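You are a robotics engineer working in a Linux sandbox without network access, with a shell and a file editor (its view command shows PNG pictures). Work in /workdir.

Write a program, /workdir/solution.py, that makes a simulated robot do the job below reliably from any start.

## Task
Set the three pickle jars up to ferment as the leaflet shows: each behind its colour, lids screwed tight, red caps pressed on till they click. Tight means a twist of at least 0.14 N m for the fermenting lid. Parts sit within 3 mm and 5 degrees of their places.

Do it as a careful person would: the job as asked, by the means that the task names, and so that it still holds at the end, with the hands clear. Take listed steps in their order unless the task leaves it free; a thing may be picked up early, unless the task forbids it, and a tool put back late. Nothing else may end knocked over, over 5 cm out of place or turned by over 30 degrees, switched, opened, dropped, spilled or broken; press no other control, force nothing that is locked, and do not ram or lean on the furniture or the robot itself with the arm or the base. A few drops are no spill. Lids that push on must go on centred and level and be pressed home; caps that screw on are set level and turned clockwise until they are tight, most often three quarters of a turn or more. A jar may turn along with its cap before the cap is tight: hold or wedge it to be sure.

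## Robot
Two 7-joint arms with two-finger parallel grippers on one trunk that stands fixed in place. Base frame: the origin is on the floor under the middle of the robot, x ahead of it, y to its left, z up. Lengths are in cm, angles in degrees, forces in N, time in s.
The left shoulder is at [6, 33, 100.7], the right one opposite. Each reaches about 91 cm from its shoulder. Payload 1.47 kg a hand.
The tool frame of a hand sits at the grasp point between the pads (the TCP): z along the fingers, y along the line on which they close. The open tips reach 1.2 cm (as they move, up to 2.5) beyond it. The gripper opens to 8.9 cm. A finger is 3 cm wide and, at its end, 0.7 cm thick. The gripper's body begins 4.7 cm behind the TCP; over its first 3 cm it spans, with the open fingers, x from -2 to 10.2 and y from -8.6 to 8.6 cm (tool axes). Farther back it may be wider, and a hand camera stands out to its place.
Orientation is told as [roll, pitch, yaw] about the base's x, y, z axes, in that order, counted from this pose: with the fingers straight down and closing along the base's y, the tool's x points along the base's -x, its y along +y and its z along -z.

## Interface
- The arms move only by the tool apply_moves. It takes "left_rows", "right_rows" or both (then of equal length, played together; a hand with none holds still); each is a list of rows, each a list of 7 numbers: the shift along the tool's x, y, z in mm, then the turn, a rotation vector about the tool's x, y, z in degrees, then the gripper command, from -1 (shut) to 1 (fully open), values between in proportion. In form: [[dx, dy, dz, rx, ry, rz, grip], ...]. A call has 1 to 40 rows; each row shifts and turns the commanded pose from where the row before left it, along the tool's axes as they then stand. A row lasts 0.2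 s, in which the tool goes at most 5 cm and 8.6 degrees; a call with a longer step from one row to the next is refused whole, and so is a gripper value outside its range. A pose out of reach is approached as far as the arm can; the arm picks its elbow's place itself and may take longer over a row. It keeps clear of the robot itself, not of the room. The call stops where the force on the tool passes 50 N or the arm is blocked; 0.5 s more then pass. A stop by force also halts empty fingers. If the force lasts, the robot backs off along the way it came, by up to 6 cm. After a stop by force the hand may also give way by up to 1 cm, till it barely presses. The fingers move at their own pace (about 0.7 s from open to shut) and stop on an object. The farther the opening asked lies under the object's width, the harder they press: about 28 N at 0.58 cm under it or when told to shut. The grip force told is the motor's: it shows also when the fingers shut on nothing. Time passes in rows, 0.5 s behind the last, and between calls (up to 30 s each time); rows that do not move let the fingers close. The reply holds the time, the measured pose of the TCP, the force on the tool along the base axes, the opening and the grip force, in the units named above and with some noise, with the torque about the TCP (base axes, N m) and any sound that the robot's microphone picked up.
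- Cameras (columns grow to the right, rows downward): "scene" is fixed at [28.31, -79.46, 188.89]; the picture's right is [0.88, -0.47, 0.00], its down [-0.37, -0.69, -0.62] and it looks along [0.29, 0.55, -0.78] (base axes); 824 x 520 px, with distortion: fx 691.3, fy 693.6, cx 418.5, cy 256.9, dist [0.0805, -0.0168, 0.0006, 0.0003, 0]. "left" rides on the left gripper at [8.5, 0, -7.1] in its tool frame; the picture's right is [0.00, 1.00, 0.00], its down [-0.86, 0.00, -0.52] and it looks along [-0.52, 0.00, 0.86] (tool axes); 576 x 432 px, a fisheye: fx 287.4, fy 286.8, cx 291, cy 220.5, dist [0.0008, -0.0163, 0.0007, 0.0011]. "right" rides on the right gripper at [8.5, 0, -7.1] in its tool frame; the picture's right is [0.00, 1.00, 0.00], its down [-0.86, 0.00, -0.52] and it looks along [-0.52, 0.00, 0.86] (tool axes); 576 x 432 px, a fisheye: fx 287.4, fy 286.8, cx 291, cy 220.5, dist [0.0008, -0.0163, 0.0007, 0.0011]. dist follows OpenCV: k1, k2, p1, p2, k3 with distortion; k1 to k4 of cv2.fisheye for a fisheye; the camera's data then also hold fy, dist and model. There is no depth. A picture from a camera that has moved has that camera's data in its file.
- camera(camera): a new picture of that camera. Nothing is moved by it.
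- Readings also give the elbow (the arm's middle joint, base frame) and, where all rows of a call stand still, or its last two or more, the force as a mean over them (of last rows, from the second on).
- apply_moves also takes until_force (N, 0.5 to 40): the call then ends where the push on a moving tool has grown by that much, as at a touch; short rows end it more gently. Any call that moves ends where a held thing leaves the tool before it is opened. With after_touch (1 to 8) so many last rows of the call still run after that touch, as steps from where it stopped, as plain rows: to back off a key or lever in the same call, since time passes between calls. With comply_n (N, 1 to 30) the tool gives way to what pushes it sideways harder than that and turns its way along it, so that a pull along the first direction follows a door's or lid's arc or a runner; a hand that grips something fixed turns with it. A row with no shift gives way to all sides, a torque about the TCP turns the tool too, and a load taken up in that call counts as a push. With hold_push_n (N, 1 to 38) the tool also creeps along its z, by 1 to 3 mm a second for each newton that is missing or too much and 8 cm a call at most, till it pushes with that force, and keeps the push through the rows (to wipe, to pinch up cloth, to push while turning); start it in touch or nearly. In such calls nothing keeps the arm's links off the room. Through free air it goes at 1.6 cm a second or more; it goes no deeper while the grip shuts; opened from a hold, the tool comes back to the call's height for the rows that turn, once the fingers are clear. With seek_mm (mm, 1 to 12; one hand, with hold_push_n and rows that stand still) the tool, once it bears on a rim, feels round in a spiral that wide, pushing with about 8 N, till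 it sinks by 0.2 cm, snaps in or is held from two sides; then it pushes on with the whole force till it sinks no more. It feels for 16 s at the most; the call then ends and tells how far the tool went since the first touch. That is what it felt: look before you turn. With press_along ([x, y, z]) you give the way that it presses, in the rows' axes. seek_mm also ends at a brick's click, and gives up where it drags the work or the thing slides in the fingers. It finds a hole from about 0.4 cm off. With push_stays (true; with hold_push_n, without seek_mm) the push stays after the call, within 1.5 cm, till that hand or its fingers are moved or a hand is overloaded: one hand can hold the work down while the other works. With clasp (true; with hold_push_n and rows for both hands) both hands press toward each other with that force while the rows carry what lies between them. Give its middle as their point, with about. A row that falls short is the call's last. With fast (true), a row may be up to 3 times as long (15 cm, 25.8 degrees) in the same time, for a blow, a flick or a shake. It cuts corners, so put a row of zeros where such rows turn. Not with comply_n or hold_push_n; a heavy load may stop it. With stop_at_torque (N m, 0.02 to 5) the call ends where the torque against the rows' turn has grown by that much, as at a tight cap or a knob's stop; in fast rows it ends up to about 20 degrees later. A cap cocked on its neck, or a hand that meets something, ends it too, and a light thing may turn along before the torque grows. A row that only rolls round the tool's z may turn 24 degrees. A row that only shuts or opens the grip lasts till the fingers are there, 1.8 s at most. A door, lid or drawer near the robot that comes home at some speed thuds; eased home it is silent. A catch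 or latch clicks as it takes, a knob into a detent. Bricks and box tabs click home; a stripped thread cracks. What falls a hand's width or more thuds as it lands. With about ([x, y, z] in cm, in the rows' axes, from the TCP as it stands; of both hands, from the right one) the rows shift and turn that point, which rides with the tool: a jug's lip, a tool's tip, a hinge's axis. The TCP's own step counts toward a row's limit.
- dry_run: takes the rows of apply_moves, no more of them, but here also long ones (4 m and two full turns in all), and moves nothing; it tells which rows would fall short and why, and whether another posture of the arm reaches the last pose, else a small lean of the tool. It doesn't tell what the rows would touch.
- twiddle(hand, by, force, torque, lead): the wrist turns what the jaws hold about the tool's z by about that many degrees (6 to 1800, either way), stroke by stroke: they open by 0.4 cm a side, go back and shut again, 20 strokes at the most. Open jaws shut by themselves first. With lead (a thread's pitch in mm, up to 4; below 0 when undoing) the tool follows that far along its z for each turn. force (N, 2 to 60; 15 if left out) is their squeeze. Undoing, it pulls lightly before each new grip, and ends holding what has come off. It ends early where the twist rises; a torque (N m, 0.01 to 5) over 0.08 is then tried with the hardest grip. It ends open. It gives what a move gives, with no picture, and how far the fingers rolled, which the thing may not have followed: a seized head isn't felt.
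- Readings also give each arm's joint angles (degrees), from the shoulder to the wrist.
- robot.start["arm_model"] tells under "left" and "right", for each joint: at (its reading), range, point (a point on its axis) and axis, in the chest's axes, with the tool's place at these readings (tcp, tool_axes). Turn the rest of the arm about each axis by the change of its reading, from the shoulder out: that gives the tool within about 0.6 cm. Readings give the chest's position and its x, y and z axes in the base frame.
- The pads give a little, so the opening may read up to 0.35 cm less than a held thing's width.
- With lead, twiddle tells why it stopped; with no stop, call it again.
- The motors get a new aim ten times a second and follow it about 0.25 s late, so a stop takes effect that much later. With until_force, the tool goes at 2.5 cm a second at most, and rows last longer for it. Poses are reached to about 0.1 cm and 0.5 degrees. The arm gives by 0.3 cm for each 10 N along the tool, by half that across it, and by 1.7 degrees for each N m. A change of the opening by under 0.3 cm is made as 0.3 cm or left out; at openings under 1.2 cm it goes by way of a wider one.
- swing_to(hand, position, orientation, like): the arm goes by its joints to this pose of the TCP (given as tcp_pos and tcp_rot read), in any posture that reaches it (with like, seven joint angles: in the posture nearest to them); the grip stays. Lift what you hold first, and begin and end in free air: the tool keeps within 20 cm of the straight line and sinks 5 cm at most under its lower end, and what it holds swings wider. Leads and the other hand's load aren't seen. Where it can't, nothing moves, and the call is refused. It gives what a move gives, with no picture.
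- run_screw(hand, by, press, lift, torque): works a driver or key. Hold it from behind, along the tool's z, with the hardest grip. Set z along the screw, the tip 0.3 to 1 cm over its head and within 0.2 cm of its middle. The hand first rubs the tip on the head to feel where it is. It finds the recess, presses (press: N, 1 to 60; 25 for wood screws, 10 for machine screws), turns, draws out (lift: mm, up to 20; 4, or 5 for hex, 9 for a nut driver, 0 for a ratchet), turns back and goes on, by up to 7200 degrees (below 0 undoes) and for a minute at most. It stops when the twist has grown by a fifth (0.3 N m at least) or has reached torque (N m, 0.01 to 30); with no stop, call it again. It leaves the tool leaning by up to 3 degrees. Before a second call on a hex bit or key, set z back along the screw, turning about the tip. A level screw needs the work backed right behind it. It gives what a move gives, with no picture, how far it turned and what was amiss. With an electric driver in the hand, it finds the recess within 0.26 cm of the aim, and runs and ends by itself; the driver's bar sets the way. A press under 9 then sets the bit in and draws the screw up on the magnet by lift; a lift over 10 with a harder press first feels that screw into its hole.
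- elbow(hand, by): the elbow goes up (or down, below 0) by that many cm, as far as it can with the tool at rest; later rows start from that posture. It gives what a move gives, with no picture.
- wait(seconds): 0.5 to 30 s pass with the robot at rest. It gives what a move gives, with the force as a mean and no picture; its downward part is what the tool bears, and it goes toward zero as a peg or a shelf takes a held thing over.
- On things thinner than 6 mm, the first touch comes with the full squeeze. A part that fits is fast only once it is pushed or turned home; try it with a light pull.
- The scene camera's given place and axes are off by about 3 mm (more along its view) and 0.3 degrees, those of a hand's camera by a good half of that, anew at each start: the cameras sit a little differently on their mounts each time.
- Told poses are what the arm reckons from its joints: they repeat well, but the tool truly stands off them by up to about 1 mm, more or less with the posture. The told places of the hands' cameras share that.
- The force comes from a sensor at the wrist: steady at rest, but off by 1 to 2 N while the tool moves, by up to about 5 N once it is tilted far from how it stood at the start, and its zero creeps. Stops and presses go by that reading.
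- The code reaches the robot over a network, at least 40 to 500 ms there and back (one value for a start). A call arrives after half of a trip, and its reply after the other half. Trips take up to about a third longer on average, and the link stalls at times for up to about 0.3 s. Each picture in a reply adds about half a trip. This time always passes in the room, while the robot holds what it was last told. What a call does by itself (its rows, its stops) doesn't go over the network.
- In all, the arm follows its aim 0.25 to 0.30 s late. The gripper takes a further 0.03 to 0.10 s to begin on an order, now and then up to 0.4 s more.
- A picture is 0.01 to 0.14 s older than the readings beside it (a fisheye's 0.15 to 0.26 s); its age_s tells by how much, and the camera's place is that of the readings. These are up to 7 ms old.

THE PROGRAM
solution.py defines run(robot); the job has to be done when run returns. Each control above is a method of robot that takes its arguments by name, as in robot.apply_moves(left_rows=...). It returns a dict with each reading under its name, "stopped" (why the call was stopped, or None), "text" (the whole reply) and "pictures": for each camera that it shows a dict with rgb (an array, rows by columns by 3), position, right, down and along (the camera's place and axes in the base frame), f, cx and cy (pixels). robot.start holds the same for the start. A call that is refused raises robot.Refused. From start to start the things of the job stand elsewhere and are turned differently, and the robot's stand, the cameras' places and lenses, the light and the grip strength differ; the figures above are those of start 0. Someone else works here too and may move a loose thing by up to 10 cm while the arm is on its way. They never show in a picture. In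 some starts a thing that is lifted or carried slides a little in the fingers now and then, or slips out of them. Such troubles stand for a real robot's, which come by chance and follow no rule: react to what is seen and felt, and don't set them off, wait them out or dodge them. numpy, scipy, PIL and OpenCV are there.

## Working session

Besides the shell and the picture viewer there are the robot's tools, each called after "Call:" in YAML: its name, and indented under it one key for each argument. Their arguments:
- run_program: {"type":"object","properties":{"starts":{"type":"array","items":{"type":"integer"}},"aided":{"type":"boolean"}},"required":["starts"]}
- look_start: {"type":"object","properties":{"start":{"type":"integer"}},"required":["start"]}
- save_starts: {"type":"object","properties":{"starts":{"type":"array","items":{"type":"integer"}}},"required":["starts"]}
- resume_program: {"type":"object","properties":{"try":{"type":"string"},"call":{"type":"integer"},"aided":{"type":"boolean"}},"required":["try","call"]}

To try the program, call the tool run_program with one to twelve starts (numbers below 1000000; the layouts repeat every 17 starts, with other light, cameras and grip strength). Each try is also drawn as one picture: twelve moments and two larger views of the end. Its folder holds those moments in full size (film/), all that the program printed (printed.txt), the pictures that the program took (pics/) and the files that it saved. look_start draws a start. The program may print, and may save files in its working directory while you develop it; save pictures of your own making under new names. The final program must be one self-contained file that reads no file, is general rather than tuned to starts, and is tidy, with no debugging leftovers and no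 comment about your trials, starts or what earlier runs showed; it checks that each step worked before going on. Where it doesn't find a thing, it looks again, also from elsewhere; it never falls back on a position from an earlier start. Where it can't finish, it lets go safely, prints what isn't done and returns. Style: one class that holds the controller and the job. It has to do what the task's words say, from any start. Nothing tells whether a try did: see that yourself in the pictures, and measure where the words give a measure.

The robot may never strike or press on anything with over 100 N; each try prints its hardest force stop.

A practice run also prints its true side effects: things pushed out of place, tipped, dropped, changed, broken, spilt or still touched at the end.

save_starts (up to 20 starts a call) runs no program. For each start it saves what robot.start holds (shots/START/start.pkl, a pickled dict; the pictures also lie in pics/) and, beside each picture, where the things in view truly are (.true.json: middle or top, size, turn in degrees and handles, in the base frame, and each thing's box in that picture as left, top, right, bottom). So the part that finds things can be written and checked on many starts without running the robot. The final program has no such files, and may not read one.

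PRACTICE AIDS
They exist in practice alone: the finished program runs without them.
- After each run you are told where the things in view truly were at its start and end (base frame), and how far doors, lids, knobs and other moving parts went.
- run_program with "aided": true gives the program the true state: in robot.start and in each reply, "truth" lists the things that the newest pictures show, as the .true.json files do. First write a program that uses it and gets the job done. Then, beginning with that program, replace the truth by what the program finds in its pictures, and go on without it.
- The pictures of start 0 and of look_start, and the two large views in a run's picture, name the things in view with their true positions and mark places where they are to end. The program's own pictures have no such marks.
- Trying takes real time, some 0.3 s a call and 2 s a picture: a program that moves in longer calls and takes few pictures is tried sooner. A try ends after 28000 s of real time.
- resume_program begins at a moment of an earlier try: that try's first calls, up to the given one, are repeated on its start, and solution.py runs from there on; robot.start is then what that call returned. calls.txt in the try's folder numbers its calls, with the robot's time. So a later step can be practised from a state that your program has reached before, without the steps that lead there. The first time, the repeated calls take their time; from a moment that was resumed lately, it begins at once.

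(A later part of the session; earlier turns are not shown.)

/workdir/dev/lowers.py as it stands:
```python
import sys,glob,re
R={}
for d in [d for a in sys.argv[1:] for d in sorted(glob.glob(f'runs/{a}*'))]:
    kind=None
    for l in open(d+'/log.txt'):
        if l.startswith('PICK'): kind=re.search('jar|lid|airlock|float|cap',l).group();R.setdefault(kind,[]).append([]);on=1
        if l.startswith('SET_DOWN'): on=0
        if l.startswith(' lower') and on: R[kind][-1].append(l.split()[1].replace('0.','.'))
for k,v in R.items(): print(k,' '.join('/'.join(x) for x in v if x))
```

Call:
run_program:
  starts: [4,107,114,115,118,102,104,105,108,110,113,117]
  aided: true

```text
start 4: the program ran to its end; ended at 1070 s after 507 calls; force stops 0; side effects: none; picture: runs/016_start4/film.png
truly, at the start (base frame, cm): jar stand middle [68.5, -3.0, 75.7], turned -90.0 degrees; red cabbage jar middle [76.9, 18.2, 80.0], turned -81.0 degrees; airlock middle [79.5, -1.5, 78.7], turned 12.0 degrees; airlock float middle [62.4, -36.7, 76.8], turned -95.0 degrees; carrot jar middle [73.4, 34.7, 80.0], turned 99.0 degrees; airlock middle [55.1, -33.1, 78.7], turned 60.0 degrees; airlock float middle [68.7, -30.8, 76.8], turned -88.0 degrees; gherkin jar middle [75.4, 27.3, 80.0], turned -81.0 degrees; airlock middle [85.9, -29.6, 78.7], turned -164.0 degrees; airlock float middle [52.8, -39.6, 75.8], turned 137.0 degrees; fermenting lid middle [62.1, 34.5, 76.3], turned -81.0 degrees; dust cap middle [60.9, -23.6, 75.7], turned -88.0 degrees; fermenting lid middle [61.6, 27.1, 76.3], turned 101.0 degrees; dust cap middle [62.3, -30.7, 75.7], turned -13.0 degrees; fermenting lid middle [65.0, 16.3, 76.3], turned -81.0 degrees; dust cap middle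 [60.3, -42.5, 75.7], turned -118.0 degrees
truly, at the end (base frame, cm): jar stand middle [68.5, -3.0, 75.7], turned -90.0 degrees; red cabbage jar middle [69.7, 5.2, 80.0], turned -93.0 degrees; airlock middle [69.6, -11.2, 89.2], turned -4.0 degrees; airlock float middle [69.7, -3.1, 90.8], turned -68.0 degrees; carrot jar middle [69.7, -3.0, 80.0], turned -93.0 degrees; airlock middle [69.7, -3.0, 89.2], turned 90.0 degrees; airlock float middle [69.6, 5.2, 90.8], turned -56.0 degrees; gherkin jar middle [69.7, -11.2, 80.0], turned -93.0 degrees; airlock middle [69.7, 5.2, 89.2], turned 166.0 degrees; airlock float middle [69.6, -11.3, 90.8], turned 168.0 degrees; fermenting lid middle [69.7, 5.2, 85.0], turned 157.0 degrees; dust cap middle [69.7, -3.0, 93.5], turned -103.0 degrees; fermenting lid middle [69.7, -11.2, 85.0], turned 54.0 degrees; dust cap middle [69.7, 5.2, 93.5], turned 18.0 degrees; fermenting lid middle [69.7, -3.0, 85.0], turned -114.0 degrees; dust cap middle [69.6, -11.2, 93.5], turned -87.0 degrees
All three jars are set up.

start 107: the program ran to its end; ended at 1021 s after 487 calls; force stops 0; side effects: none; picture: runs/016_start107/film.png
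truly, at the start (base frame, cm): jar stand middle [71.9, 6.7, 75.7], turned -88.0 degrees; red cabbage jar middle [72.8, 26.8, 80.0], turned -92.0 degrees; airlock middle [55.3, 2.7, 78.7], turned -76.0 degrees; airlock float middle [53.3, -12.9, 75.8], turned -96.0 degrees; carrot jar middle [71.6, 47.0, 80.0], turned 136.0 degrees; airlock middle [61.9, -40.7, 78.7], turned 56.0 degrees; airlock float middle [70.6, -25.1, 76.8], turned -87.0 degrees; gherkin jar middle [73.4, 35.0, 80.0], turned 105.0 degrees; airlock middle [79.3, -39.7, 78.7], turned -1.0 degrees; airlock float middle [55.3, -3.3, 75.8], turned -90.0 degrees; fermenting lid middle [61.4, 45.7, 76.3], turned -92.0 degrees; dust cap middle [62.7, -18.0, 75.7], turned -87.0 degrees; fermenting lid middle [61.1, 36.5, 76.3], turned -92.0 degrees; dust cap middle [63.1, -25.5, 75.7], turned -87.0 degrees; fermenting lid middle [61.9, 25.7, 76.3], turned 167.0 degrees; dust cap middle [63.5, -33.0, 75.7], turned -87.0 degrees
truly, at the end (base frame, cm): jar stand middle [71.9, 6.7, 75.7], turned -88.0 degrees; red cabbage jar middle [72.9, 14.9, 80.0], turned -90.0 degrees; airlock middle [73.1, 6.7, 89.2], turned -46.0 degrees; airlock float middle [73.0, 6.6, 90.8], turned -70.0 degrees; carrot jar middle [73.1, 6.7, 80.0], turned -91.0 degrees; airlock middle [73.4, -1.5, 89.2], turned 102.0 degrees; airlock float middle [73.3, -1.5, 90.8], turned -43.0 degrees; gherkin jar middle [73.4, -1.5, 80.0], turned -91.0 degrees; airlock middle [72.8, 14.9, 89.2], turned 28.0 degrees; airlock float middle [72.6, 14.7, 90.8], turned -76.0 degrees; fermenting lid middle [73.4, -1.5, 85.0], turned -155.0 degrees; dust cap middle [72.8, 14.9, 93.5], turned -45.0 degrees; fermenting lid middle [72.9, 14.9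, 85.0], turned -80.0 degrees; dust cap middle [73.1, 6.7, 93.5], turned -72.0 degrees; fermenting lid middle [73.1, 6.7, 85.0], turned 109.0 degrees; dust cap middle [73.4, -1.5, 93.5], turned -26.0 degrees
All three jars are set up.

start 114: the program ran to its end; ended at 977 s after 491 calls; force stops 0; side effects: none; picture: runs/016_start114/film.png
truly, at the start (base frame, cm): jar stand middle [68.7, 6.0, 75.7], turned -93.0 degrees; red cabbage jar middle [75.0, 29.3, 80.0], turned -78.0 degrees; airlock middle [54.3, -22.8, 78.7], turned 81.0 degrees; airlock float middle [73.3, -33.4, 76.8], turned 57.0 degrees; carrot jar middle [71.1, 47.2, 80.0], turned -78.0 degrees; airlock middle [79.1, 0.0, 78.7], turned 170.0 degrees; airlock float middle [68.5, -22.0, 76.8], turned -90.0 degrees; gherkin jar middle [73.0, 38.3, 80.0], turned -78.0 degrees; airlock middle [58.0, -38.1, 78.7], turned -30.0 degrees; airlock float middle [52.4, -2.2, 75.8], turned 148.0 degrees; fermenting lid middle [59.4, 44.7, 76.3], turned -78.0 degrees; dust cap middle [61.0, -14.5, 75.7], turned -90.0 degrees; fermenting lid middle [62.3, 36.5, 76.3], turned 66.0 degrees; dust cap middle [61.0, -22.0, 75.7], turned -90.0 degrees; fermenting lid middle [63.2, 26.7, 76.3], turned -78.0 degrees; dust cap middle [61.0, -29.5, 75.7], turned -90.0 degrees
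truly, at the end (base frame, cm): jar stand middle [68.7, 6.0, 75.7], turned -94.0 degrees; red cabbage jar middle [70.4, 14.1, 80.0], turned -96.0 degrees; airlock middle [69.4, -2.2, 89.2], turned 97.0 degrees; airlock float middle [69.9, 6.1, 90.8], turned 89.0 degrees; carrot jar middle [69.9, 6.0, 80.0], turned -96.0 degrees; airlock middle [70.4, 14.2, 89.2], turned -174.0 degrees; airlock float middle [69.3, -2.3, 90.8], turned -78.0 degrees; gherkin jar middle [69.4, -2.2, 80.0], turned -96.0 degrees; airlock middle [69.9, 6.0, 89.2], turned -1.0 degrees; airlock float middle [70.4, 14.2, 90.8], turned 162.0 degrees; fermenting lid middle [69.9, 6.0, 85.0], turned -110.0 degrees; dust cap middle [69.9, 6.0, 93.5], turned -60.0 degrees; fermenting lid middle [69.4, -2.2, 85.0], turned 3.0 degrees; dust cap middle [70.4, 14.2, 93.5], turned -60.0 degrees; fermenting lid middle [70.4, 14.1, 85.0], turned -141.0 degrees; dust cap middle [69.4, -2.2, 93.5], turned -12.0 degrees
All three jars are set up.

start 115: the program ran to its end; ended at 553 s after 274 calls; force stops 0; side effects: pj lock1 is still touched; picture: runs/016_start115/film.png
truly, at the start (base frame, cm): jar stand middle [71.9, 7.7, 75.7], turned -103.0 degrees; red cabbage jar middle [74.8, 27.0, 80.0], turned -90.0 degrees; airlock middle [54.5, -5.3, 78.7], turned 11.0 degrees; airlock float middle [66.1, -11.5, 76.8], turned 86.0 degrees; carrot jar middle [74.8, 45.4, 80.0], turned -90.0 degrees; airlock middle [55.4, -28.3, 78.7], turned 4.0 degrees; airlock float middle [69.3, -24.5, 76.8], turned -93.0 degrees; gherkin jar middle [74.8, 36.2, 80.0], turned -90.0 degrees; airlock middle [51.6, -18.5, 78.7], turned 15.0 degrees; airlock float middle [73.8, -14.1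, 76.8], turned -174.0 degrees; fermenting lid middle [62.8, 45.4, 76.3], turned -90.0 degrees; dust cap middle [62.1, -16.7, 75.7], turned -93.0 degrees; fermenting lid middle [62.8, 36.2, 76.3], turned -90.0 degrees; dust cap middle [61.8, -24.2, 75.7], turned -93.0 degrees; fermenting lid middle [62.8, 27.0, 76.3], turned -90.0 degrees; dust cap middle [60.0, -36.2, 75.7], turned 73.0 degrees
truly, at the end (base frame, cm): jar stand middle [71.9, 7.7, 75.7], turned -103.0 degrees; red cabbage jar middle [74.9, 15.4, 80.0], turned -106.0 degrees; airlock middle [54.5, -5.3, 78.7], turned 11.0 degrees; airlock float middle [66.1, -11.5, 76.8], turned 86.0 degrees; carrot jar middle [73.1, 7.4, 80.0], turned -106.0 degrees; airlock middle [48.6, -48.3, 102.8], turned -29.0 degrees; airlock float middle [69.3, -24.5, 76.8], turned -93.0 degrees; gherkin jar middle [71.2, -0.6, 80.0], turned -106.0 degrees; airlock middle [51.6, -18.5, 78.7], turned 15.0 degrees; airlock float middle [73.8, -14.1, 76.8], turned -174.0 degrees; fermenting lid middle [71.2, -0.6, 85.0], turned -153.0 degrees; dust cap middle [62.1, -16.7, 75.7], turned -93.0 degrees; fermenting lid middle [73.1, 7.4, 85.0], turned -121.0 degrees; dust cap middle [61.8, -24.2, 75.7], turned -93.0 degrees; fermenting lid middle [74.9, 15.4, 85.0], turned -80.0 degrees; dust cap middle [60.0, -36.2, 75.7], turned 73.0 degrees
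Trouble: the right hand fell short of its goal
Trouble: it found no way there; nothing moved
Trouble: it found no way there; nothing moved
Trouble: it found no way there; nothing moved
Trouble: it found no way there; nothing moved
Trouble: it found no way there; nothing moved
float at green not in place, cap at purple not in place, cap at orange not in place, cap at green not in place

start 118: the program ran to its end; ended at 953 s after 485 calls; force stops 0; side effects: none; picture: runs/016_start118/film.png
truly, at the start (base frame, cm): jar stand middle [67.7, 2.9, 75.7], turned -86.0 degrees; red cabbage jar middle [76.3, 23.0, 80.0], turned -86.0 degrees; airlock middle [75.6, -43.1, 75.6], turned -102.0 degrees; airlock float middle [83.3, -33.0, 75.8], turned -23.0 degrees; carrot jar middle [74.8, 41.3, 80.0], turned -86.0 degrees; airlock middle [68.8, -14.8, 76.7], turned -44.0 degrees; airlock float middle [68.5, -27.0, 76.8], turned -90.0 degrees; gherkin jar middle [75.2, 33.1, 80.0], turned -80.0 degrees; airlock middle [51.8, -13.3, 78.7], turned -95.0 degrees; airlock float middle [78.1, -10.0, 75.8], turned 153.0 degrees; fermenting lid middle [62.9, 40.4, 76.3], turned -86.0 degrees; dust cap middle [61.7, -16.9, 75.7], turned 103.0 degrees; fermenting lid middle [64.4, 30.7, 76.3], turned -37.0 degrees; dust cap middle [62.9, -23.3, 75.7], turned -114.0 degrees; fermenting lid middle [64.3, 22.1, 76.3], turned -86.0 degrees; dust cap middle [61.5, -39.0, 75.7], turned 36.0 degrees
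truly, at the end (base frame, cm): jar stand middle [67.7, 2.9, 75.7], turned -86.0 degrees; red cabbage jar middle [68.4, 11.2, 80.0], turned -89.0 degrees; airlock middle [68.9, 3.0, 89.2], turned -164.0 degrees; airlock float middle [69.0, 2.9, 90.8], turned 10.0 degrees; carrot jar middle [68.9, 3.0, 80.0], turned -88.0 degrees; airlock middle [68.4, 11.2, 89.2], turned 120.0 degrees; airlock float middle [69.7, -5.0, 90.8], turned -60.0 degrees; gherkin jar middle [69.4, -5.2, 80.0], turned -89.0 degrees; airlock middle [69.4, -5.2, 89.2], turned -80.0 degrees; airlock float middle [68.4, 11.1, 90.8], turned 102.0 degrees; fermenting lid middle [68.4, 11.2, 85.0], turned -133.0 degrees; dust cap middle [68.4, 11.2, 93.5], turned 148.0 degrees; fermenting lid middle [68.9, 3.0, 85.0], turned -99.0 degrees; dust cap middle [68.9, 3.0, 93.5], turned -100.0 degrees; fermenting lid middle [69.4, -5.2, 85.0], turned -89.0 degrees; dust cap middle [69.4, -5.2, 93.5], turned 66.0 degrees
All three jars are set up.

start 102: the program ran to its end; ended at 986 s after 487 calls; force stops 0; side effects: none; picture: runs/016_start102/film.png
truly, at the start (base frame, cm): jar stand middle [70.0, 0.9, 75.7], turned -93.0 degrees; red cabbage jar middle [75.6, 21.5, 80.0], turned -89.0 degrees; airlock middle [56.6, -18.3, 78.7], turned -41.0 degrees; airlock float middle [79.6, 4.5, 75.8], turned -83.0 degrees; carrot jar middle [75.4, 39.9, 80.0], turned -89.0 degrees; airlock middle [84.2, -26.4, 78.7], turned 172.0 degrees; airlock float middle [70.1, -27.6, 76.8], turned -94.0 degrees; gherkin jar middle [75.5, 30.7, 80.0], turned -89.0 degrees; airlock middle [83.0, -36.7, 78.7], turned -30.0 degrees; airlock float middle [68.2, -42.4, 75.0], turned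 -178.0 degrees; fermenting lid middle [63.4, 39.8, 76.3], turned -89.0 degrees; dust cap middle [63.1, -19.6, 75.7], turned -94.0 degrees; fermenting lid middle [63.5, 30.6, 76.3], turned -89.0 degrees; dust cap middle [62.6, -27.1, 75.7], turned -94.0 degrees; fermenting lid middle [62.3, 19.7, 76.3], turned -163.0 degrees; dust cap middle [61.8, -39.4, 75.7], turned -78.0 degrees
truly, at the end (base frame, cm): jar stand middle [70.0, 0.9, 75.7], turned -94.0 degrees; red cabbage jar middle [71.7, 9.0, 80.0], turned -96.0 degrees; airlock middle [70.7, -7.4, 89.2], turned -26.0 degrees; airlock float middle [71.7, 9.0, 90.8], turned -118.0 degrees; carrot jar middle [71.2, 0.8, 80.0], turned -96.0 degrees; airlock middle [71.2, 0.8, 89.2], turned 172.0 degrees; airlock float middle [71.2, 0.7, 90.8], turned -65.0 degrees; gherkin jar middle [70.7, -7.4, 80.0], turned -96.0 degrees; airlock middle [71.7, 9.0, 89.2], turned 0.0 degrees; airlock float middle [70.8, -7.6, 90.8], turned -151.0 degrees; fermenting lid middle [71.2, 0.8, 85.0], turned -152.0 degrees; dust cap middle [71.7, 9.0, 93.5], turned -63.0 degrees; fermenting lid middle [71.7, 9.0, 85.0], turned -92.0 degrees; dust cap middle [71.2, 0.8, 93.5], turned -34.0 degrees; fermenting lid middle [70.7, -7.4, 85.0], turned -150.0 degrees; dust cap middle [70.7, -7.4, 93.5], turned -63.0 degrees
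All three jars are set up.

start 104: the program ran to its end; ended at 1353 s after 583 calls; force stops 0; side effects: none; picture: runs/016_start104/film.png
truly, at the start (base frame, cm): jar stand middle [69.9, 16.2, 75.7], turned -72.0 degrees; red cabbage jar middle [76.4, 36.5, 80.0], turned -87.0 degrees; airlock middle [85.8, 4.5, 78.7], turned 34.0 degrees; airlock float middle [62.7, -27.2, 76.8], turned -167.0 degrees; carrot jar middle [75.5, 54.8, 80.0], turned -87.0 degrees; airlock middle [54.4, -27.4, 78.7], turned -132.0 degrees; airlock float middle [66.6, -15.5, 76.8], turned -84.0 degrees; gherkin jar middle [77.1, 46.4, 80.0], turned -20.0 degrees; airlock middle [71.8, -26.7, 76.7], turned 63.0 degrees; airlock float middle [55.6, 7.4, 75.8], turned -15.0 degrees; fermenting lid middle [63.5, 54.3, 76.3], turned -87.0 degrees; dust cap middle [58.2, -5.3, 75.7], turned 13.0 degrees; fermenting lid middle [64.0, 45.1, 76.3], turned -87.0 degrees; dust cap middle [58.7, -11.9, 75.7], turned -71.0 degrees; fermenting lid middle [64.4, 35.9, 76.3], turned -87.0 degrees; dust cap middle [60.1, -19.2, 75.7], turned 112.0 degrees
truly, at the end (base frame, cm): jar stand middle [69.9, 16.2, 75.7], turned -72.0 degrees; red cabbage jar middle [68.6, 24.4, 80.0], turned -75.0 degrees; airlock middle [71.1, 16.6, 89.2], turned -142.0 degrees; airlock float middle [73.5, 8.8, 90.8], turned -131.0 degrees; carrot jar middle [71.1, 16.6, 80.0], turned -74.0 degrees; airlock middle [73.5, 8.7, 89.2], turned -103.0 degrees; airlock float middle [71.2, 16.6, 90.8], turned -51.0 degrees; gherkin jar middle [73.6, 8.7, 80.0], turned -75.0 degrees; airlock middle [68.6, 24.4, 89.2], turned 105.0 degrees; airlock float middle [68.7, 24.4, 90.8],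 turned 7.0 degrees; fermenting lid middle [71.1, 16.6, 85.0], turned -150.0 degrees; dust cap middle [68.6, 24.4, 93.5], turned 28.0 degrees; fermenting lid middle [68.6, 24.4, 85.0], turned -165.0 degrees; dust cap middle [71.1, 16.6, 93.5], turned -23.0 degrees; fermenting lid middle [73.6, 8.7, 85.0], turned -119.0 degrees; dust cap middle [73.5, 8.7, 93.5], turned 139.0 degrees
s way: stopped in row 21 (left hand): the held thing left the tool; the commanded pose is now the measured one
All three jars are set up.

start 105: the program ran to its end; ended at 953 s after 460 calls; force stops 0; side effects: none; picture: runs/016_start105/film.png
truly, at the start (base frame, cm): jar stand middle [68.3, 5.8, 75.7], turned -93.0 degrees; red cabbage jar middle [75.1, 26.1, 80.0], turned 164.0 degrees; airlock middle [58.0, -5.9, 78.7], turned -123.0 degrees; airlock float middle [51.1, -2.2, 75.8], turned 172.0 degrees; carrot jar middle [72.0, 45.1, 80.0], turned -84.0 degrees; airlock middle [69.1, -27.5, 76.7], turned 73.0 degrees; airlock float middle [68.5, -22.0, 76.8], turned -90.0 degrees; gherkin jar middle [73.0, 36.0, 80.0], turned -84.0 degrees; airlock middle [81.7, -5.0, 78.7], turned 117.0 degrees; airlock float middle [76.0, -34.5, 76.8], turned 81.0 degrees; fermenting lid middle [60.1, 43.9, 76.3], turned -84.0 degrees; dust cap middle [61.0, -14.5, 75.7], turned -90.0 degrees; fermenting lid middle [61.0, 34.8, 76.3], turned -84.0 degrees; dust cap middle [61.3, -23.3, 75.7], turned -104.0 degrees; fermenting lid middle [62.0, 25.6, 76.3], turned -84.0 degrees; dust cap middle [62.3, -38.7, 74.7], turned -29.0 degrees
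truly, at the end (base frame, cm): jar stand middle [68.4, 5.8, 75.7], turned -93.0 degrees; red cabbage jar middle [70.0, 13.9, 80.0], turned -96.0 degrees; airlock middle [70.0, 13.9, 89.2], turned -107.0 degrees; airlock float middle [69.9, 13.8, 90.8], turned -162.0 degrees; carrot jar middle [69.6, 5.7, 80.0], turned -96.0 degrees; airlock middle [69.5, 5.7, 89.2], turned 90.0 degrees; airlock float middle [69.1, -2.5, 90.8], turned -80.0 degrees; gherkin jar middle [69.1, -2.5, 80.0], turned -95.0 degrees; airlock middle [69.1, -2.5, 89.2], turned 88.0 degrees; airlock float middle [69.6, 5.7, 90.8], turned 105.0 degrees; fermenting lid middle [69.6, 5.7, 85.0], turned 168.0 degrees; dust cap middle [70.0, 13.9, 93.5], turned -59.0 degrees; fermenting lid middle [70.0, 13.9, 85.0], turned 168.0 degrees; dust cap middle [69.1, -2.5, 93.5], turned -88.0 degrees; fermenting lid middle [69.1, -2.5, 85.0], turned -138.0 degrees; dust cap middle [69.5, 5.7, 93.5], turned 75.0 degrees
All three jars are set up.

start 108: the program ran to its end; ended at 1078 s after 523 calls; force stops 0; side effects: none; picture: runs/016_start108/film.png
truly, at the start (base frame, cm): jar stand middle [68.0, 16.2, 75.7], turned -92.0 degrees; red cabbage jar middle [75.2, 35.9, 80.0], turned -88.0 degrees; airlock middle [85.9, -7.8, 75.7], turned -62.0 degrees; airlock float middle [60.6, -29.4, 75.8], turned 75.0 degrees; carrot jar middle [74.7, 54.2, 80.0], turned -88.0 degrees; airlock middle [51.9, -9.3, 78.7], turned 76.0 degrees; airlock float middle [68.5, -12.0, 76.8], turned -90.0 degrees; gherkin jar middle [74.9, 45.1, 80.0], turned -88.0 degrees; airlock middle [55.2, 2.1, 78.7], turned -67.0 degrees; airlock float middle [84.0, -25.2, 75.8], turned -157.0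 degrees; fermenting lid middle [62.7, 53.9, 76.3], turned -88.0 degrees; dust cap middle [61.0, -4.5, 75.7], turned -90.0 degrees; fermenting lid middle [62.9, 44.7, 76.3], turned -88.0 degrees; dust cap middle [61.0, -12.0, 75.7], turned -90.0 degrees; fermenting lid middle [63.2, 35.5, 76.3], turned -88.0 degrees; dust cap middle [62.1, -18.2, 75.7], turned -36.0 degrees
truly, at the end (base frame, cm): jar stand middle [68.0, 16.2, 75.7], turned -93.0 degrees; red cabbage jar middle [69.6, 24.3, 80.0], turned -95.0 degrees; airlock middle [68.8, 7.9, 89.2], turned -135.0 degrees; airlock float middle [68.7, 7.9, 90.8], turned 101.0 degrees; carrot jar middle [69.2, 16.1, 80.0], turned -95.0 degrees; airlock middle [69.2, 16.1, 89.2], turned 107.0 degrees; airlock float middle [69.6, 24.3, 90.8], turned -75.0 degrees; gherkin jar middle [68.8, 7.9, 80.0], turned -95.0 degrees; airlock middle [69.5, 24.3, 89.2], turned -52.0 degrees; airlock float middle [69.2, 16.2, 90.8], turned -116.0 degrees; fermenting lid middle [69.2, 16.1, 85.0], turned -166.0 degrees; dust cap middle [69.2, 16.1, 93.5], turned -58.0 degrees; fermenting lid middle [68.8, 7.9, 85.0], turned -153.0 degrees; dust cap middle [69.5, 24.3, 93.5], turned -46.0 degrees; fermenting lid middle [69.6, 24.3, 85.0], turned 162.0 degrees; dust cap middle [68.8, 7.9, 93.5], turned -6.0 degrees
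Trouble: the lid is not where it was
All three jars are set up.

start 110: the program ran to its end; ended at 1198 s after 548 calls; force stops 0; side effects: none; picture: runs/016_start110/film.png
truly, at the start (base frame, cm): jar stand middle [69.3, 11.5, 75.7], turned -85.0 degrees; red cabbage jar middle [73.7, 30.4, 80.0], turned -149.0 degrees; airlock middle [55.1, 8.0, 78.7], turned 145.0 degrees; airlock float middle [54.4, -4.0, 75.8], turned 134.0 degrees; carrot jar middle [73.9, 50.7, 80.0], turned -94.0 degrees; airlock middle [87.6, -24.1, 75.7], turned 118.0 degrees; airlock float middle [68.5, -17.0, 76.8], turned -90.0 degrees; gherkin jar middle [75.0, 42.6, 80.0], turned 113.0 degrees; airlock middle [55.3, -9.2, 78.7], turned 67.0 degrees; airlock float middle [84.6, -8.1, 75.8], turned -54.0 degrees; fermenting lid middle [61.9, 51.5, 76.3], turned -94.0 degrees; dust cap middle [61.0, -9.5, 75.7], turned -90.0 degrees; fermenting lid middle [61.3, 42.3, 76.3], turned -94.0 degrees; dust cap middle [61.0, -17.0, 75.7], turned -90.0 degrees; fermenting lid middle [60.7, 33.1, 76.3], turned -94.0 degrees; dust cap middle [61.9, -33.1, 74.7], turned 149.0 degrees
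truly, at the end (base frame, cm): jar stand middle [69.3, 11.6, 75.7], turned -85.0 degrees; red cabbage jar middle [69.7, 19.8, 80.0], turned -87.0 degrees; airlock middle [69.7, 19.8, 89.2], turned 162.0 degrees; airlock float middle [69.9, 19.7, 90.8], turned 144.0 degrees; carrot jar middle [70.5, 11.7, 80.0], turned -87.0 degrees; airlock middle [71.2, 3.5, 89.2], turned 156.0 degrees; airlock float middle [71.3, 3.2, 90.8], turned -76.0 degrees; gherkin jar middle [71.2, 3.5, 80.0], turned -87.0 degrees; airlock middle [70.5, 11.7, 89.2], turned 97.0 degrees; airlock float middle [70.4, 11.6, 90.8], turned -44.0 degrees; fermenting lid middle [71.2, 3.5, 85.0], turned -150.0 degrees; dust cap middle [69.7, 19.8, 93.5], turned -61.0 degrees; fermenting lid middle [70.5, 11.7, 85.0], turned 174.0 degrees; dust cap middle [70.5, 11.7, 93.5], turned -58.0 degrees; fermenting lid middle [69.7, 19.8, 85.0], turned -171.0 degrees; dust cap middle [71.2, 3.5, 93.5], turned -89.0 degrees
ts way: stopped in row 7 (left hand): the held thing left the tool; the commanded pose is now the measured one
All three jars are set up.

start 113: the program ran to its end; ended at 1100 s after 525 calls; force stops 0; side effects: none; picture: runs/016_start113/film.png
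truly, at the start (base frame, cm): jar stand middle [66.7, 6.1, 75.7], turned -96.0 degrees; red cabbage jar middle [72.7, 27.4, 80.0], turned -176.0 degrees; airlock middle [79.8, -0.3, 78.7], turned -63.0 degrees; airlock float middle [52.1, 12.8, 75.8], turned 168.0 degrees; carrot jar middle [72.9, 46.3, 80.0], turned -85.0 degrees; airlock middle [82.2, -8.3, 78.7], turned -87.0 degrees; airlock float middle [70.7, -22.2, 76.8], turned -89.0 degrees; gherkin jar middle [73.7, 37.1, 80.0], turned -85.0 degrees; airlock middle [84.6, -22.5, 75.7], turned -47.0 degrees; airlock float middle [53.2, -17.1, 75.8], turned 123.0 degrees; fermenting lid middle [58.3, 46.5, 76.3], turned 65.0 degrees; dust cap middle [65.0, -11.6, 75.7], turned -155.0 degrees; fermenting lid middle [61.8, 36.0, 76.3], turned -85.0 degrees; dust cap middle [63.2, -22.3, 75.7], turned -89.0 degrees; fermenting lid middle [62.6, 26.9, 76.3], turned -85.0 degrees; dust cap middle [63.5, -36.8, 75.3], turned -176.0 degrees
truly, at the end (base frame, cm): jar stand middle [66.7, 6.1, 75.7], turned -96.0 degrees; red cabbage jar middle [68.8, 14.1, 80.0], turned -98.0 degrees; airlock middle [67.0, -2.2, 89.2], turned -92.0 degrees; airlock float middle [68.6, 14.2, 90.8], turned -179.0 degrees; carrot jar middle [67.9, 6.0, 80.0], turned -99.0 degrees; airlock middle [67.9, 6.0, 89.2], turned -87.0 degrees; airlock float middle [66.8, -2.4, 90.8], turned -82.0 degrees; gherkin jar middle [67.0, -2.2, 80.0], turned -99.0 degrees; airlock middle [68.8, 14.1, 89.2], turned -16.0 degrees; airlock float middle [67.8, 6.0, 90.8], turned 132.0 degrees; fermenting lid middle [67.0, -2.2, 85.0], turned -13.0 degrees; dust cap middle [67.9, 6.0, 93.5], turned -154.0 degrees; fermenting lid middle [68.8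, 14.1, 85.0], turned -116.0 degrees; dust cap middle [68.8, 14.1, 93.5], turned -59.0 degrees; fermenting lid middle [67.9, 6.0, 85.0], turned -148.0 degrees; dust cap middle [67.0, -2.2, 93.5], turned 125.0 degrees
Trouble: the lid is not where it was
All three jars are set up.

start 117: the program ran to its end; ended at 972 s after 467 calls; force stops 0; side effects: none; picture: runs/016_start117/film.png
truly, at the start (base frame, cm): jar stand middle [67.8, 6.2, 75.7], turned -90.0 degrees; red cabbage jar middle [71.9, 26.5, 80.0], turned 108.0 degrees; airlock middle [79.6, -9.0, 78.7], turned 177.0 degrees; airlock float middle [54.0, -31.2, 75.8], turned 43.0 degrees; carrot jar middle [78.9, 43.7, 80.0], turned -69.0 degrees; airlock middle [57.1, -7.9, 78.7], turned -115.0 degrees; airlock float middle [69.3, -22.9, 76.8], turned -90.0 degrees; gherkin jar middle [75.5, 35.4, 80.0], turned -102.0 degrees; airlock middle [72.1, -14.4, 76.7], turned -162.0 degrees; airlock float middle [84.7, -6.3, 75.8], turned 25.0 degrees; fermenting lid middle [65.6, 46.9, 76.3], turned -102.0 degrees; dust cap middle [63.4, -13.9, 75.7], turned -85.0 degrees; fermenting lid middle [63.8, 37.8, 76.3], turned -102.0 degrees; dust cap middle [63.4, -23.1, 75.7], turned -97.0 degrees; fermenting lid middle [61.9, 28.8, 76.3], turned -102.0 degrees; dust cap middle [64.2, -36.7, 75.5], turned -40.0 degrees
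truly, at the end (base frame, cm): jar stand middle [67.8, 6.2, 75.7], turned -90.0 degrees; red cabbage jar middle [69.0, 14.4, 80.0], turned -93.0 degrees; airlock middle [69.0, -2.0, 89.2], turned 162.0 degrees; airlock float middle [69.0, 6.2, 90.8], turned 72.0 degrees; carrot jar middle [69.0, 6.2, 80.0], turned -92.0 degrees; airlock middle [69.0, 14.4, 89.2], turned -85.0 degrees; airlock float middle [69.0, -2.1, 90.8], turned -81.0 degrees; gherkin jar middle [69.0, -2.0, 80.0], turned -93.0 degrees; airlock middle [69.0, 6.2, 89.2], turned 121.0 degrees; fermenting lid middle [69.0, -2.0, 85.0], turned -164.0 degrees; dust cap middle [69.0, 14.4, 93.5], turned -55.0 degrees; fermenting lid middle [69.0, 6.2, 85.0], turned 166.0 degrees; dust cap middle [69.0, -2.0, 93.5], turned -82.0 degrees; fermenting lid middle [69.0, 14.4, 85.0], turned 166.0 degrees; dust cap middle [69.0, 6.2, 93.5], turned 78.0 degrees; pickle jar board middle [69.6, 36.6, 74.5], turned -102.0 degrees
All three jars are set up.
```

```bash
cd /workdir && cat dev/floats.py; python3 dev/floats.py 016; python3 dev/lowers.py 016
```

```text
import sys; sys.path.insert(0,'dev')
from looks import *
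for run in [os.path.basename(r) for a in sys.argv[1:] for r in sorted(glob.glob('runs/'+a+'*'))]:
    view,L=looks(run);H={};seen=set()
    for tag,part,ns,start,T in L:
        if ns[-1] in seen: continue
        seen.add(ns[-1]);A=[t for t in T if t['name']=='airlock' and t['centre'][2]>88]
        for t in T:
            if t['name']=='airlock float' and t['centre'][2]>88 and A:
                a=min(A,key=lambda a:np.linalg.norm(np.subtract(a['centre'],t['centre'])));d=np.subtract(t['centre'],a['centre'])[:2]
                if np.linalg.norm(d)<1:
                    k=min(list(H)+[a['centre'][1]+.0],key=lambda y:abs(y-a['centre'][1])>2);s=f"{'H' if t['centre'][2]>92 else ''}({d[0]*10:.0f},{d[1]*10:.0f})t{t['tilt']}"
                    if not H.setdefault(k,[]) or not H[k][-1].endswith(':'+s): H[k].append(f'{ns[-1]}:{s}')
    for k,h in H.items(): print(run,*h)
016_start102 360:H(0,-1)t0 367:(0,-1)t0
016_start102 380:H(1,1)t0 389:(0,-1)t0 482:(0,0)t0
016_start102 402:H(1,-1)t1 407:(0,-2)t0 452:(1,-2)t0
016_start104 446:H(1,-1)t0 455:(1,0)t0
016_start104 468:H(0,-1)t0 477:(0,0)t0 578:(0,1)t0
016_start104 492:H(0,0)t0 498:(1,0)t0
016_start105 333:H(1,0)t0 342:(0,-1)t0 430:(-1,-1)t0
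016_start105 356:H(0,1)t0 362:(0,0)t0 455:(1,0)t0
016_start105 372:H(0,0)t0 377:(0,0)t0
016_start107 347:H(0,-1)t0 354:(0,-2)t0 454:(-2,-2)t2
016_start107 367:H(-2,0)t1 375:(-1,0)t0
016_start107 390:H(-1,1)t0 399:(-1,0)t0 482:(-1,-1)t0
016_start108 389:H(2,-1)t0 396:(-1,-1)t0 518:(-1,0)t0
016_start108 409:H(1,-1)t0 418:(0,-1)t0 495:(1,0)t0
016_start108 432:H(0,-1)t0 438:(0,0)t0 469:(0,1)t0
016_start110 366:H(0,1)t1 375:(1,-3)t0 515:(2,-3)t0 543:(1,-3)t3
016_start110 388:H(0,1)t0 397:(1,0)t0 492:(2,-1)t0
016_start110 411:H(0,-1)t0 420:(0,-2)t0 515:(-1,-1)t0
016_start113 397:H(0,0)t0 406:(-2,-2)t0
016_start113 419:H(1,-1)t0 426:(-1,0)t0
016_start113 436:H(-1,0)t0 441:(-2,0)t0 520:(-2,1)t0
016_start114 366:H(0,0)t0 375:(-1,1)t0 486:(0,0)t0
016_start114 387:H(-1,1)t0 393:(0,1)t0
016_start114 404:H(0,0)t0 409:(0,-1)t0 460:(-1,-1)t0
016_start117 342:H(-1,0)t0 348:(0,1)t0 462:(0,0)t0
016_start117 358:H(0,1)t0 367:(0,-1)t0
016_start117 377:H(-1,0)t0 386:(0,3)t0 439:(-1,2)t0
016_start118 351:H(-1,0)t0 358:(0,0)t0 421:(3,2)t2
016_start118 369:H(0,0)t1 374:(1,0)t0 480:(1,-1)t0
016_start118 386:H(-1,0)t0 395:(0,0)t0 450:(0,-1)t0
016_start4 382:H(1,0)t0 391:(-1,-1)t0 450:(0,-1)t0
016_start4 403:H(0,-1)t0 409:(-1,-1)t0 502:(-1,0)t0
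016_start4 420:H(2,-2)t0 427:(0,-1)t0
float -.01 -.04 -.03 .04 -.03 -.07 -.02 .01 -.03 .08 -.10 -.03 .01 .04 -.04 -.04 .01 -.02 .05 .09 -.01 .00 .01 -.01 .04 -.00 -.01 .04 -.07 -.05 .07 -.10 -.01
jar .47 .44 .49 .52 .48 .50 .56 .43 2.48/.41 .47 .41 .45 .57 .51 .39 .43 .68 .38 .58 .32 .49 .42 .41 .51 .42 2.33/.43 .44 .42 .44 .46 .46 .44 .42 .51 .54 .43
lid .42 .43 .41 .45 .43 .43 .38 .36 .37 .40 .37 .46 .47 .49 .32 .42 .42 .47 .52 .39 .37 .50 .56 .47 .48 .47 .42 .53 .50 .49 .47 .46 .49 .42 .41 .44
airlock .40 .39 .40 .44 .53 .44 .40 .24 .28 .40 .34 .35 .51 .52 .38 .42 .43 .56 .43 .41 .36 .62 .56 .53 .49 .49 .46 .49 .39 .40 .56 .49 .51
cap .59 .61 .60 .49 .66 .67 .43 1.49/.48 .46 .52 .58 .49 .60 .59 .59 .72 .77 .77 .19 .56 .58 .73 .74 .74 .67 .65 .63 .58 .57 .62 .83 .77 .79
```

```bash
cd /workdir && grep -B8 -A6 -m1 "PRINT Trouble" runs/016_start115/log.txt | cut -c1-330
```

```text
  .253 t524 ap r1 [ 54.91 -28.46  87.72] [0.4, 67.9, -164.4] F [-1.2, -4.7, -1.7] T [0.35, -0.27, 0.6] w 4.32 q [111, -63, -108, 158, 5, -63, -65]  
 fit_resting #254 airlock [ 55.38 -28.35  78.78] sc 0.56 tilt 0.0 ERR [-0.02 -0.05  0.08] ttilt 0 tyaw 4.0 moved [-0.03 -0.01 -0.02]
  .255 t527 ap r14 until=6 [ 54.83 -28.48  81.81] [0.3, 67.9, -164.5] F [-1.4, -4.8, -1.9] T [0.36, -0.3, 0.59] w 4.32 q [116, -73, -120, 154, -6, -67, -68]  
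 fit_resting #256 airlock [ 55.38 -28.35  78.79] sc 0.64 tilt 0.0 ERR [-0.02 -0.05  0.09] ttilt 0 tyaw 4.0 moved [ 0.   -0.    0.01]
  .257 t529 ap r1 [ 54.92 -28.55  81.84] [0.4, 67.9, -164.5] F [-1.7, -4.6, -1.9] T [0.35, -0.33, 0.55] w 3.36 q [116, -73, -120, 154, -6, -67, -68]  
LINE_UP orange
  .258 t534 ap r22 [72.23  6.46 96.51] [0.6, 67.9, -149.6] F [-1.6, -5.0, -2.8] T [0.48, -0.39, 0.49] w 3.36 q [175, -75, -96, 84, 41, -50, -105]  {'right hand out of reach, approached as far as the ': 'row 19 (row 19: joint 1 at its end (1 is at the shoulder); short by 0.'}
  .259 t534 ap r2 [72.32  6.5  96.46] [0.8, 67.9, -149.5] F [-1.2, -4.5, -2.8] T [0.46, -0.36, 0.47] w 3.36 q [176, -75, -96, 83, 41, -50, -105]  {'right hand out of reach, approached as far as the ': 'row 1 (row 1: joint 1 at its end (1 is at the shoulder); short by 0.8 '}
PRINT Trouble: the right hand fell short of its goal
  .260 t535 ap r1 [72.28  6.5  96.49] [0.8, 67.9, -149.5] F [-1.3, -4.7, -2.9] T [0.48, -0.38, 0.49] w 3.36 q [176, -75, -96, 83, 41, -50, -105]  
  .261 t542 ap r30 [ 48.1  -48.1  105.89] [0.5, 68.0, 160.6] F [-0.9, -4.2, -1.0] T [0.22, -0.14, 0.59] w 3.32 q [80, -67, -57, 155, 59, -76, -87]  
  REFUSED swing_to it found no way there; nothing moved
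PRINT Trouble: it found no way there; nothing moved
  .263 t543 ap r1 [ 48.1  -48.1  105.89] [0.5, 68.0, 160.5] F [-1.1, -4.3, -0.9] T [0.22, -0.14, 0.61] w 3.32 q [80, -67, -57, 155, 59, -76, -87]  
  .264 t545 ap r6 [ 48.1  -48.1  105.89] [0.5, 68.0, 160.5] F [-0.9, -4.3, -0.9] T [0.22, -0.13, 0.6] w 3.32 q [80, -67, -57, 155, 59, -76, -87]  
```

```bash
cd /workdir && grep -A28 -m1 "PICK cap" runs/016_start118/log.txt | sed -E 's/ q \[.*\] / /' | cut -c1-200 | tail -19; python3 dev/looks.py 220 2.5 3 016_start115 256 016_start118 421 358
```

```text
 fit_held #404 cap [66.31 -7.04 97.18] sc 0.77 tilt 0.3 ERR [-0.09 -0.04  0.08] ttilt 0 tyaw 66.0 slid [0. 0. 0.] 0.0
 fw #404 airlock [69.44 -5.17 89.27] sc 0.63 tilt 0.0 ERR [0.04 0.03 0.07] ttilt 0 tyaw -80.0 moved [0.01 0.08 0.  ]
  .405 t816 ap r8 [69.34 -5.24 97.7 ] [0.0, 16.3, -149.9] F [-0.4, -0.7, 0.0] T [0.08, -0.07, 0.04] w 3.92  
 fit_held #406 cap [69.4  -5.21 95.67] sc 0.77 tilt 0.3 ERR [-0.   -0.01  0.07] ttilt 0 tyaw 66.0 slid [0. 0. 0.] 0.0
 fw #406 airlock [69.43 -5.16 89.28] sc 0.53 tilt 0.0 ERR [0.03 0.04 0.08] ttilt 0 tyaw -80.0 moved [-0.    0.08  0.01]
  .407 t817 ap r3 [69.32 -5.26 97.49] [0.0, 16.3, -149.9] F [-0.6, -0.4, -0.2] T [0.05, -0.11, 0.01] w 3.92  
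  .408 t818 ap r2 [69.38 -5.17 97.43] [0.0, 16.3, -149.9] F [-0.7, -0.6, -0.2] T [0.09, -0.12, 0.02] w 3.92  
  .409 t821 ap r12 until=3.0 [69.38 -5.14 95.73] [0.0, 16.3, -149.9] F [-0.4, -0.7, 0.4] T [0.08, -0.05, 0.02] w 3.92 in row 11 (right hand): the force on the tool changed by as much as was asked; the
 lower 0.58 foot [69.44 -5.1  92.95]
PRESS ('right', 26)
  .410 t822 ap r2 [69.39 -5.14 95.74] [0.0, 16.3, -149.9] F [-0.7, -0.6, 0.3] T [0.07, -0.09, 0.02] w 3.92  
  .411 t824 ap r5 [69.43 -5.15 95.72] [0.0, 16.4, -149.9] F [-1.7, -1.3, 5.2] T [0.06, 0.01, 0.02] w 3.92  
  .412 t825 ap r5 [69.41 -5.19 95.7 ] [0.0, 16.6, -149.9] F [-2.3, -1.2, 9.2] T [0.03, 0.07, 0.02] w 3.92  
  .413 t827 ap r5 [69.39 -5.23 95.69] [0.0, 17.0, -149.9] F [-1.7, -0.8, 13.1] T [0.04, 0.07, 0.02] w 3.92  
  .414 t828 ap r5 [69.4  -5.21 95.69] [0.1, 17.3, -149.9] F [-2.4, -1.9, 16.8] T [0.09, 0.05, 0.03] w 3.92  
  .415 t830 ap r5 [69.4  -5.19 95.67] [0.1, 17.7, -149.9] F [-1.9, -1.8, 20.6] T [0.1, 0.01, 0.04] w 3.92  
  .416 t832 ap r5 [69.42 -5.19 95.66] [0.1, 17.9, -149.9] F [-2.5, -1.7, 23.6] T [0.08, 0.02, 0.04] w 3.92  
  .417 t833 ap r4 [69.4  -5.2  95.54] [0.1, 18.2, -149.9] F [-2.5, -1.5, 25.7] T [0.13, 0.01, 0.04] w 3.92  {'heard': 'snap'}
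  .418 t836 ap r10 [69.43 -5.21 95.56] [-0.1, 16.7, -149.9] F [1.0, 0.7, 2.2] T [0.26, -0.2, 0.02] w 3.92  
```

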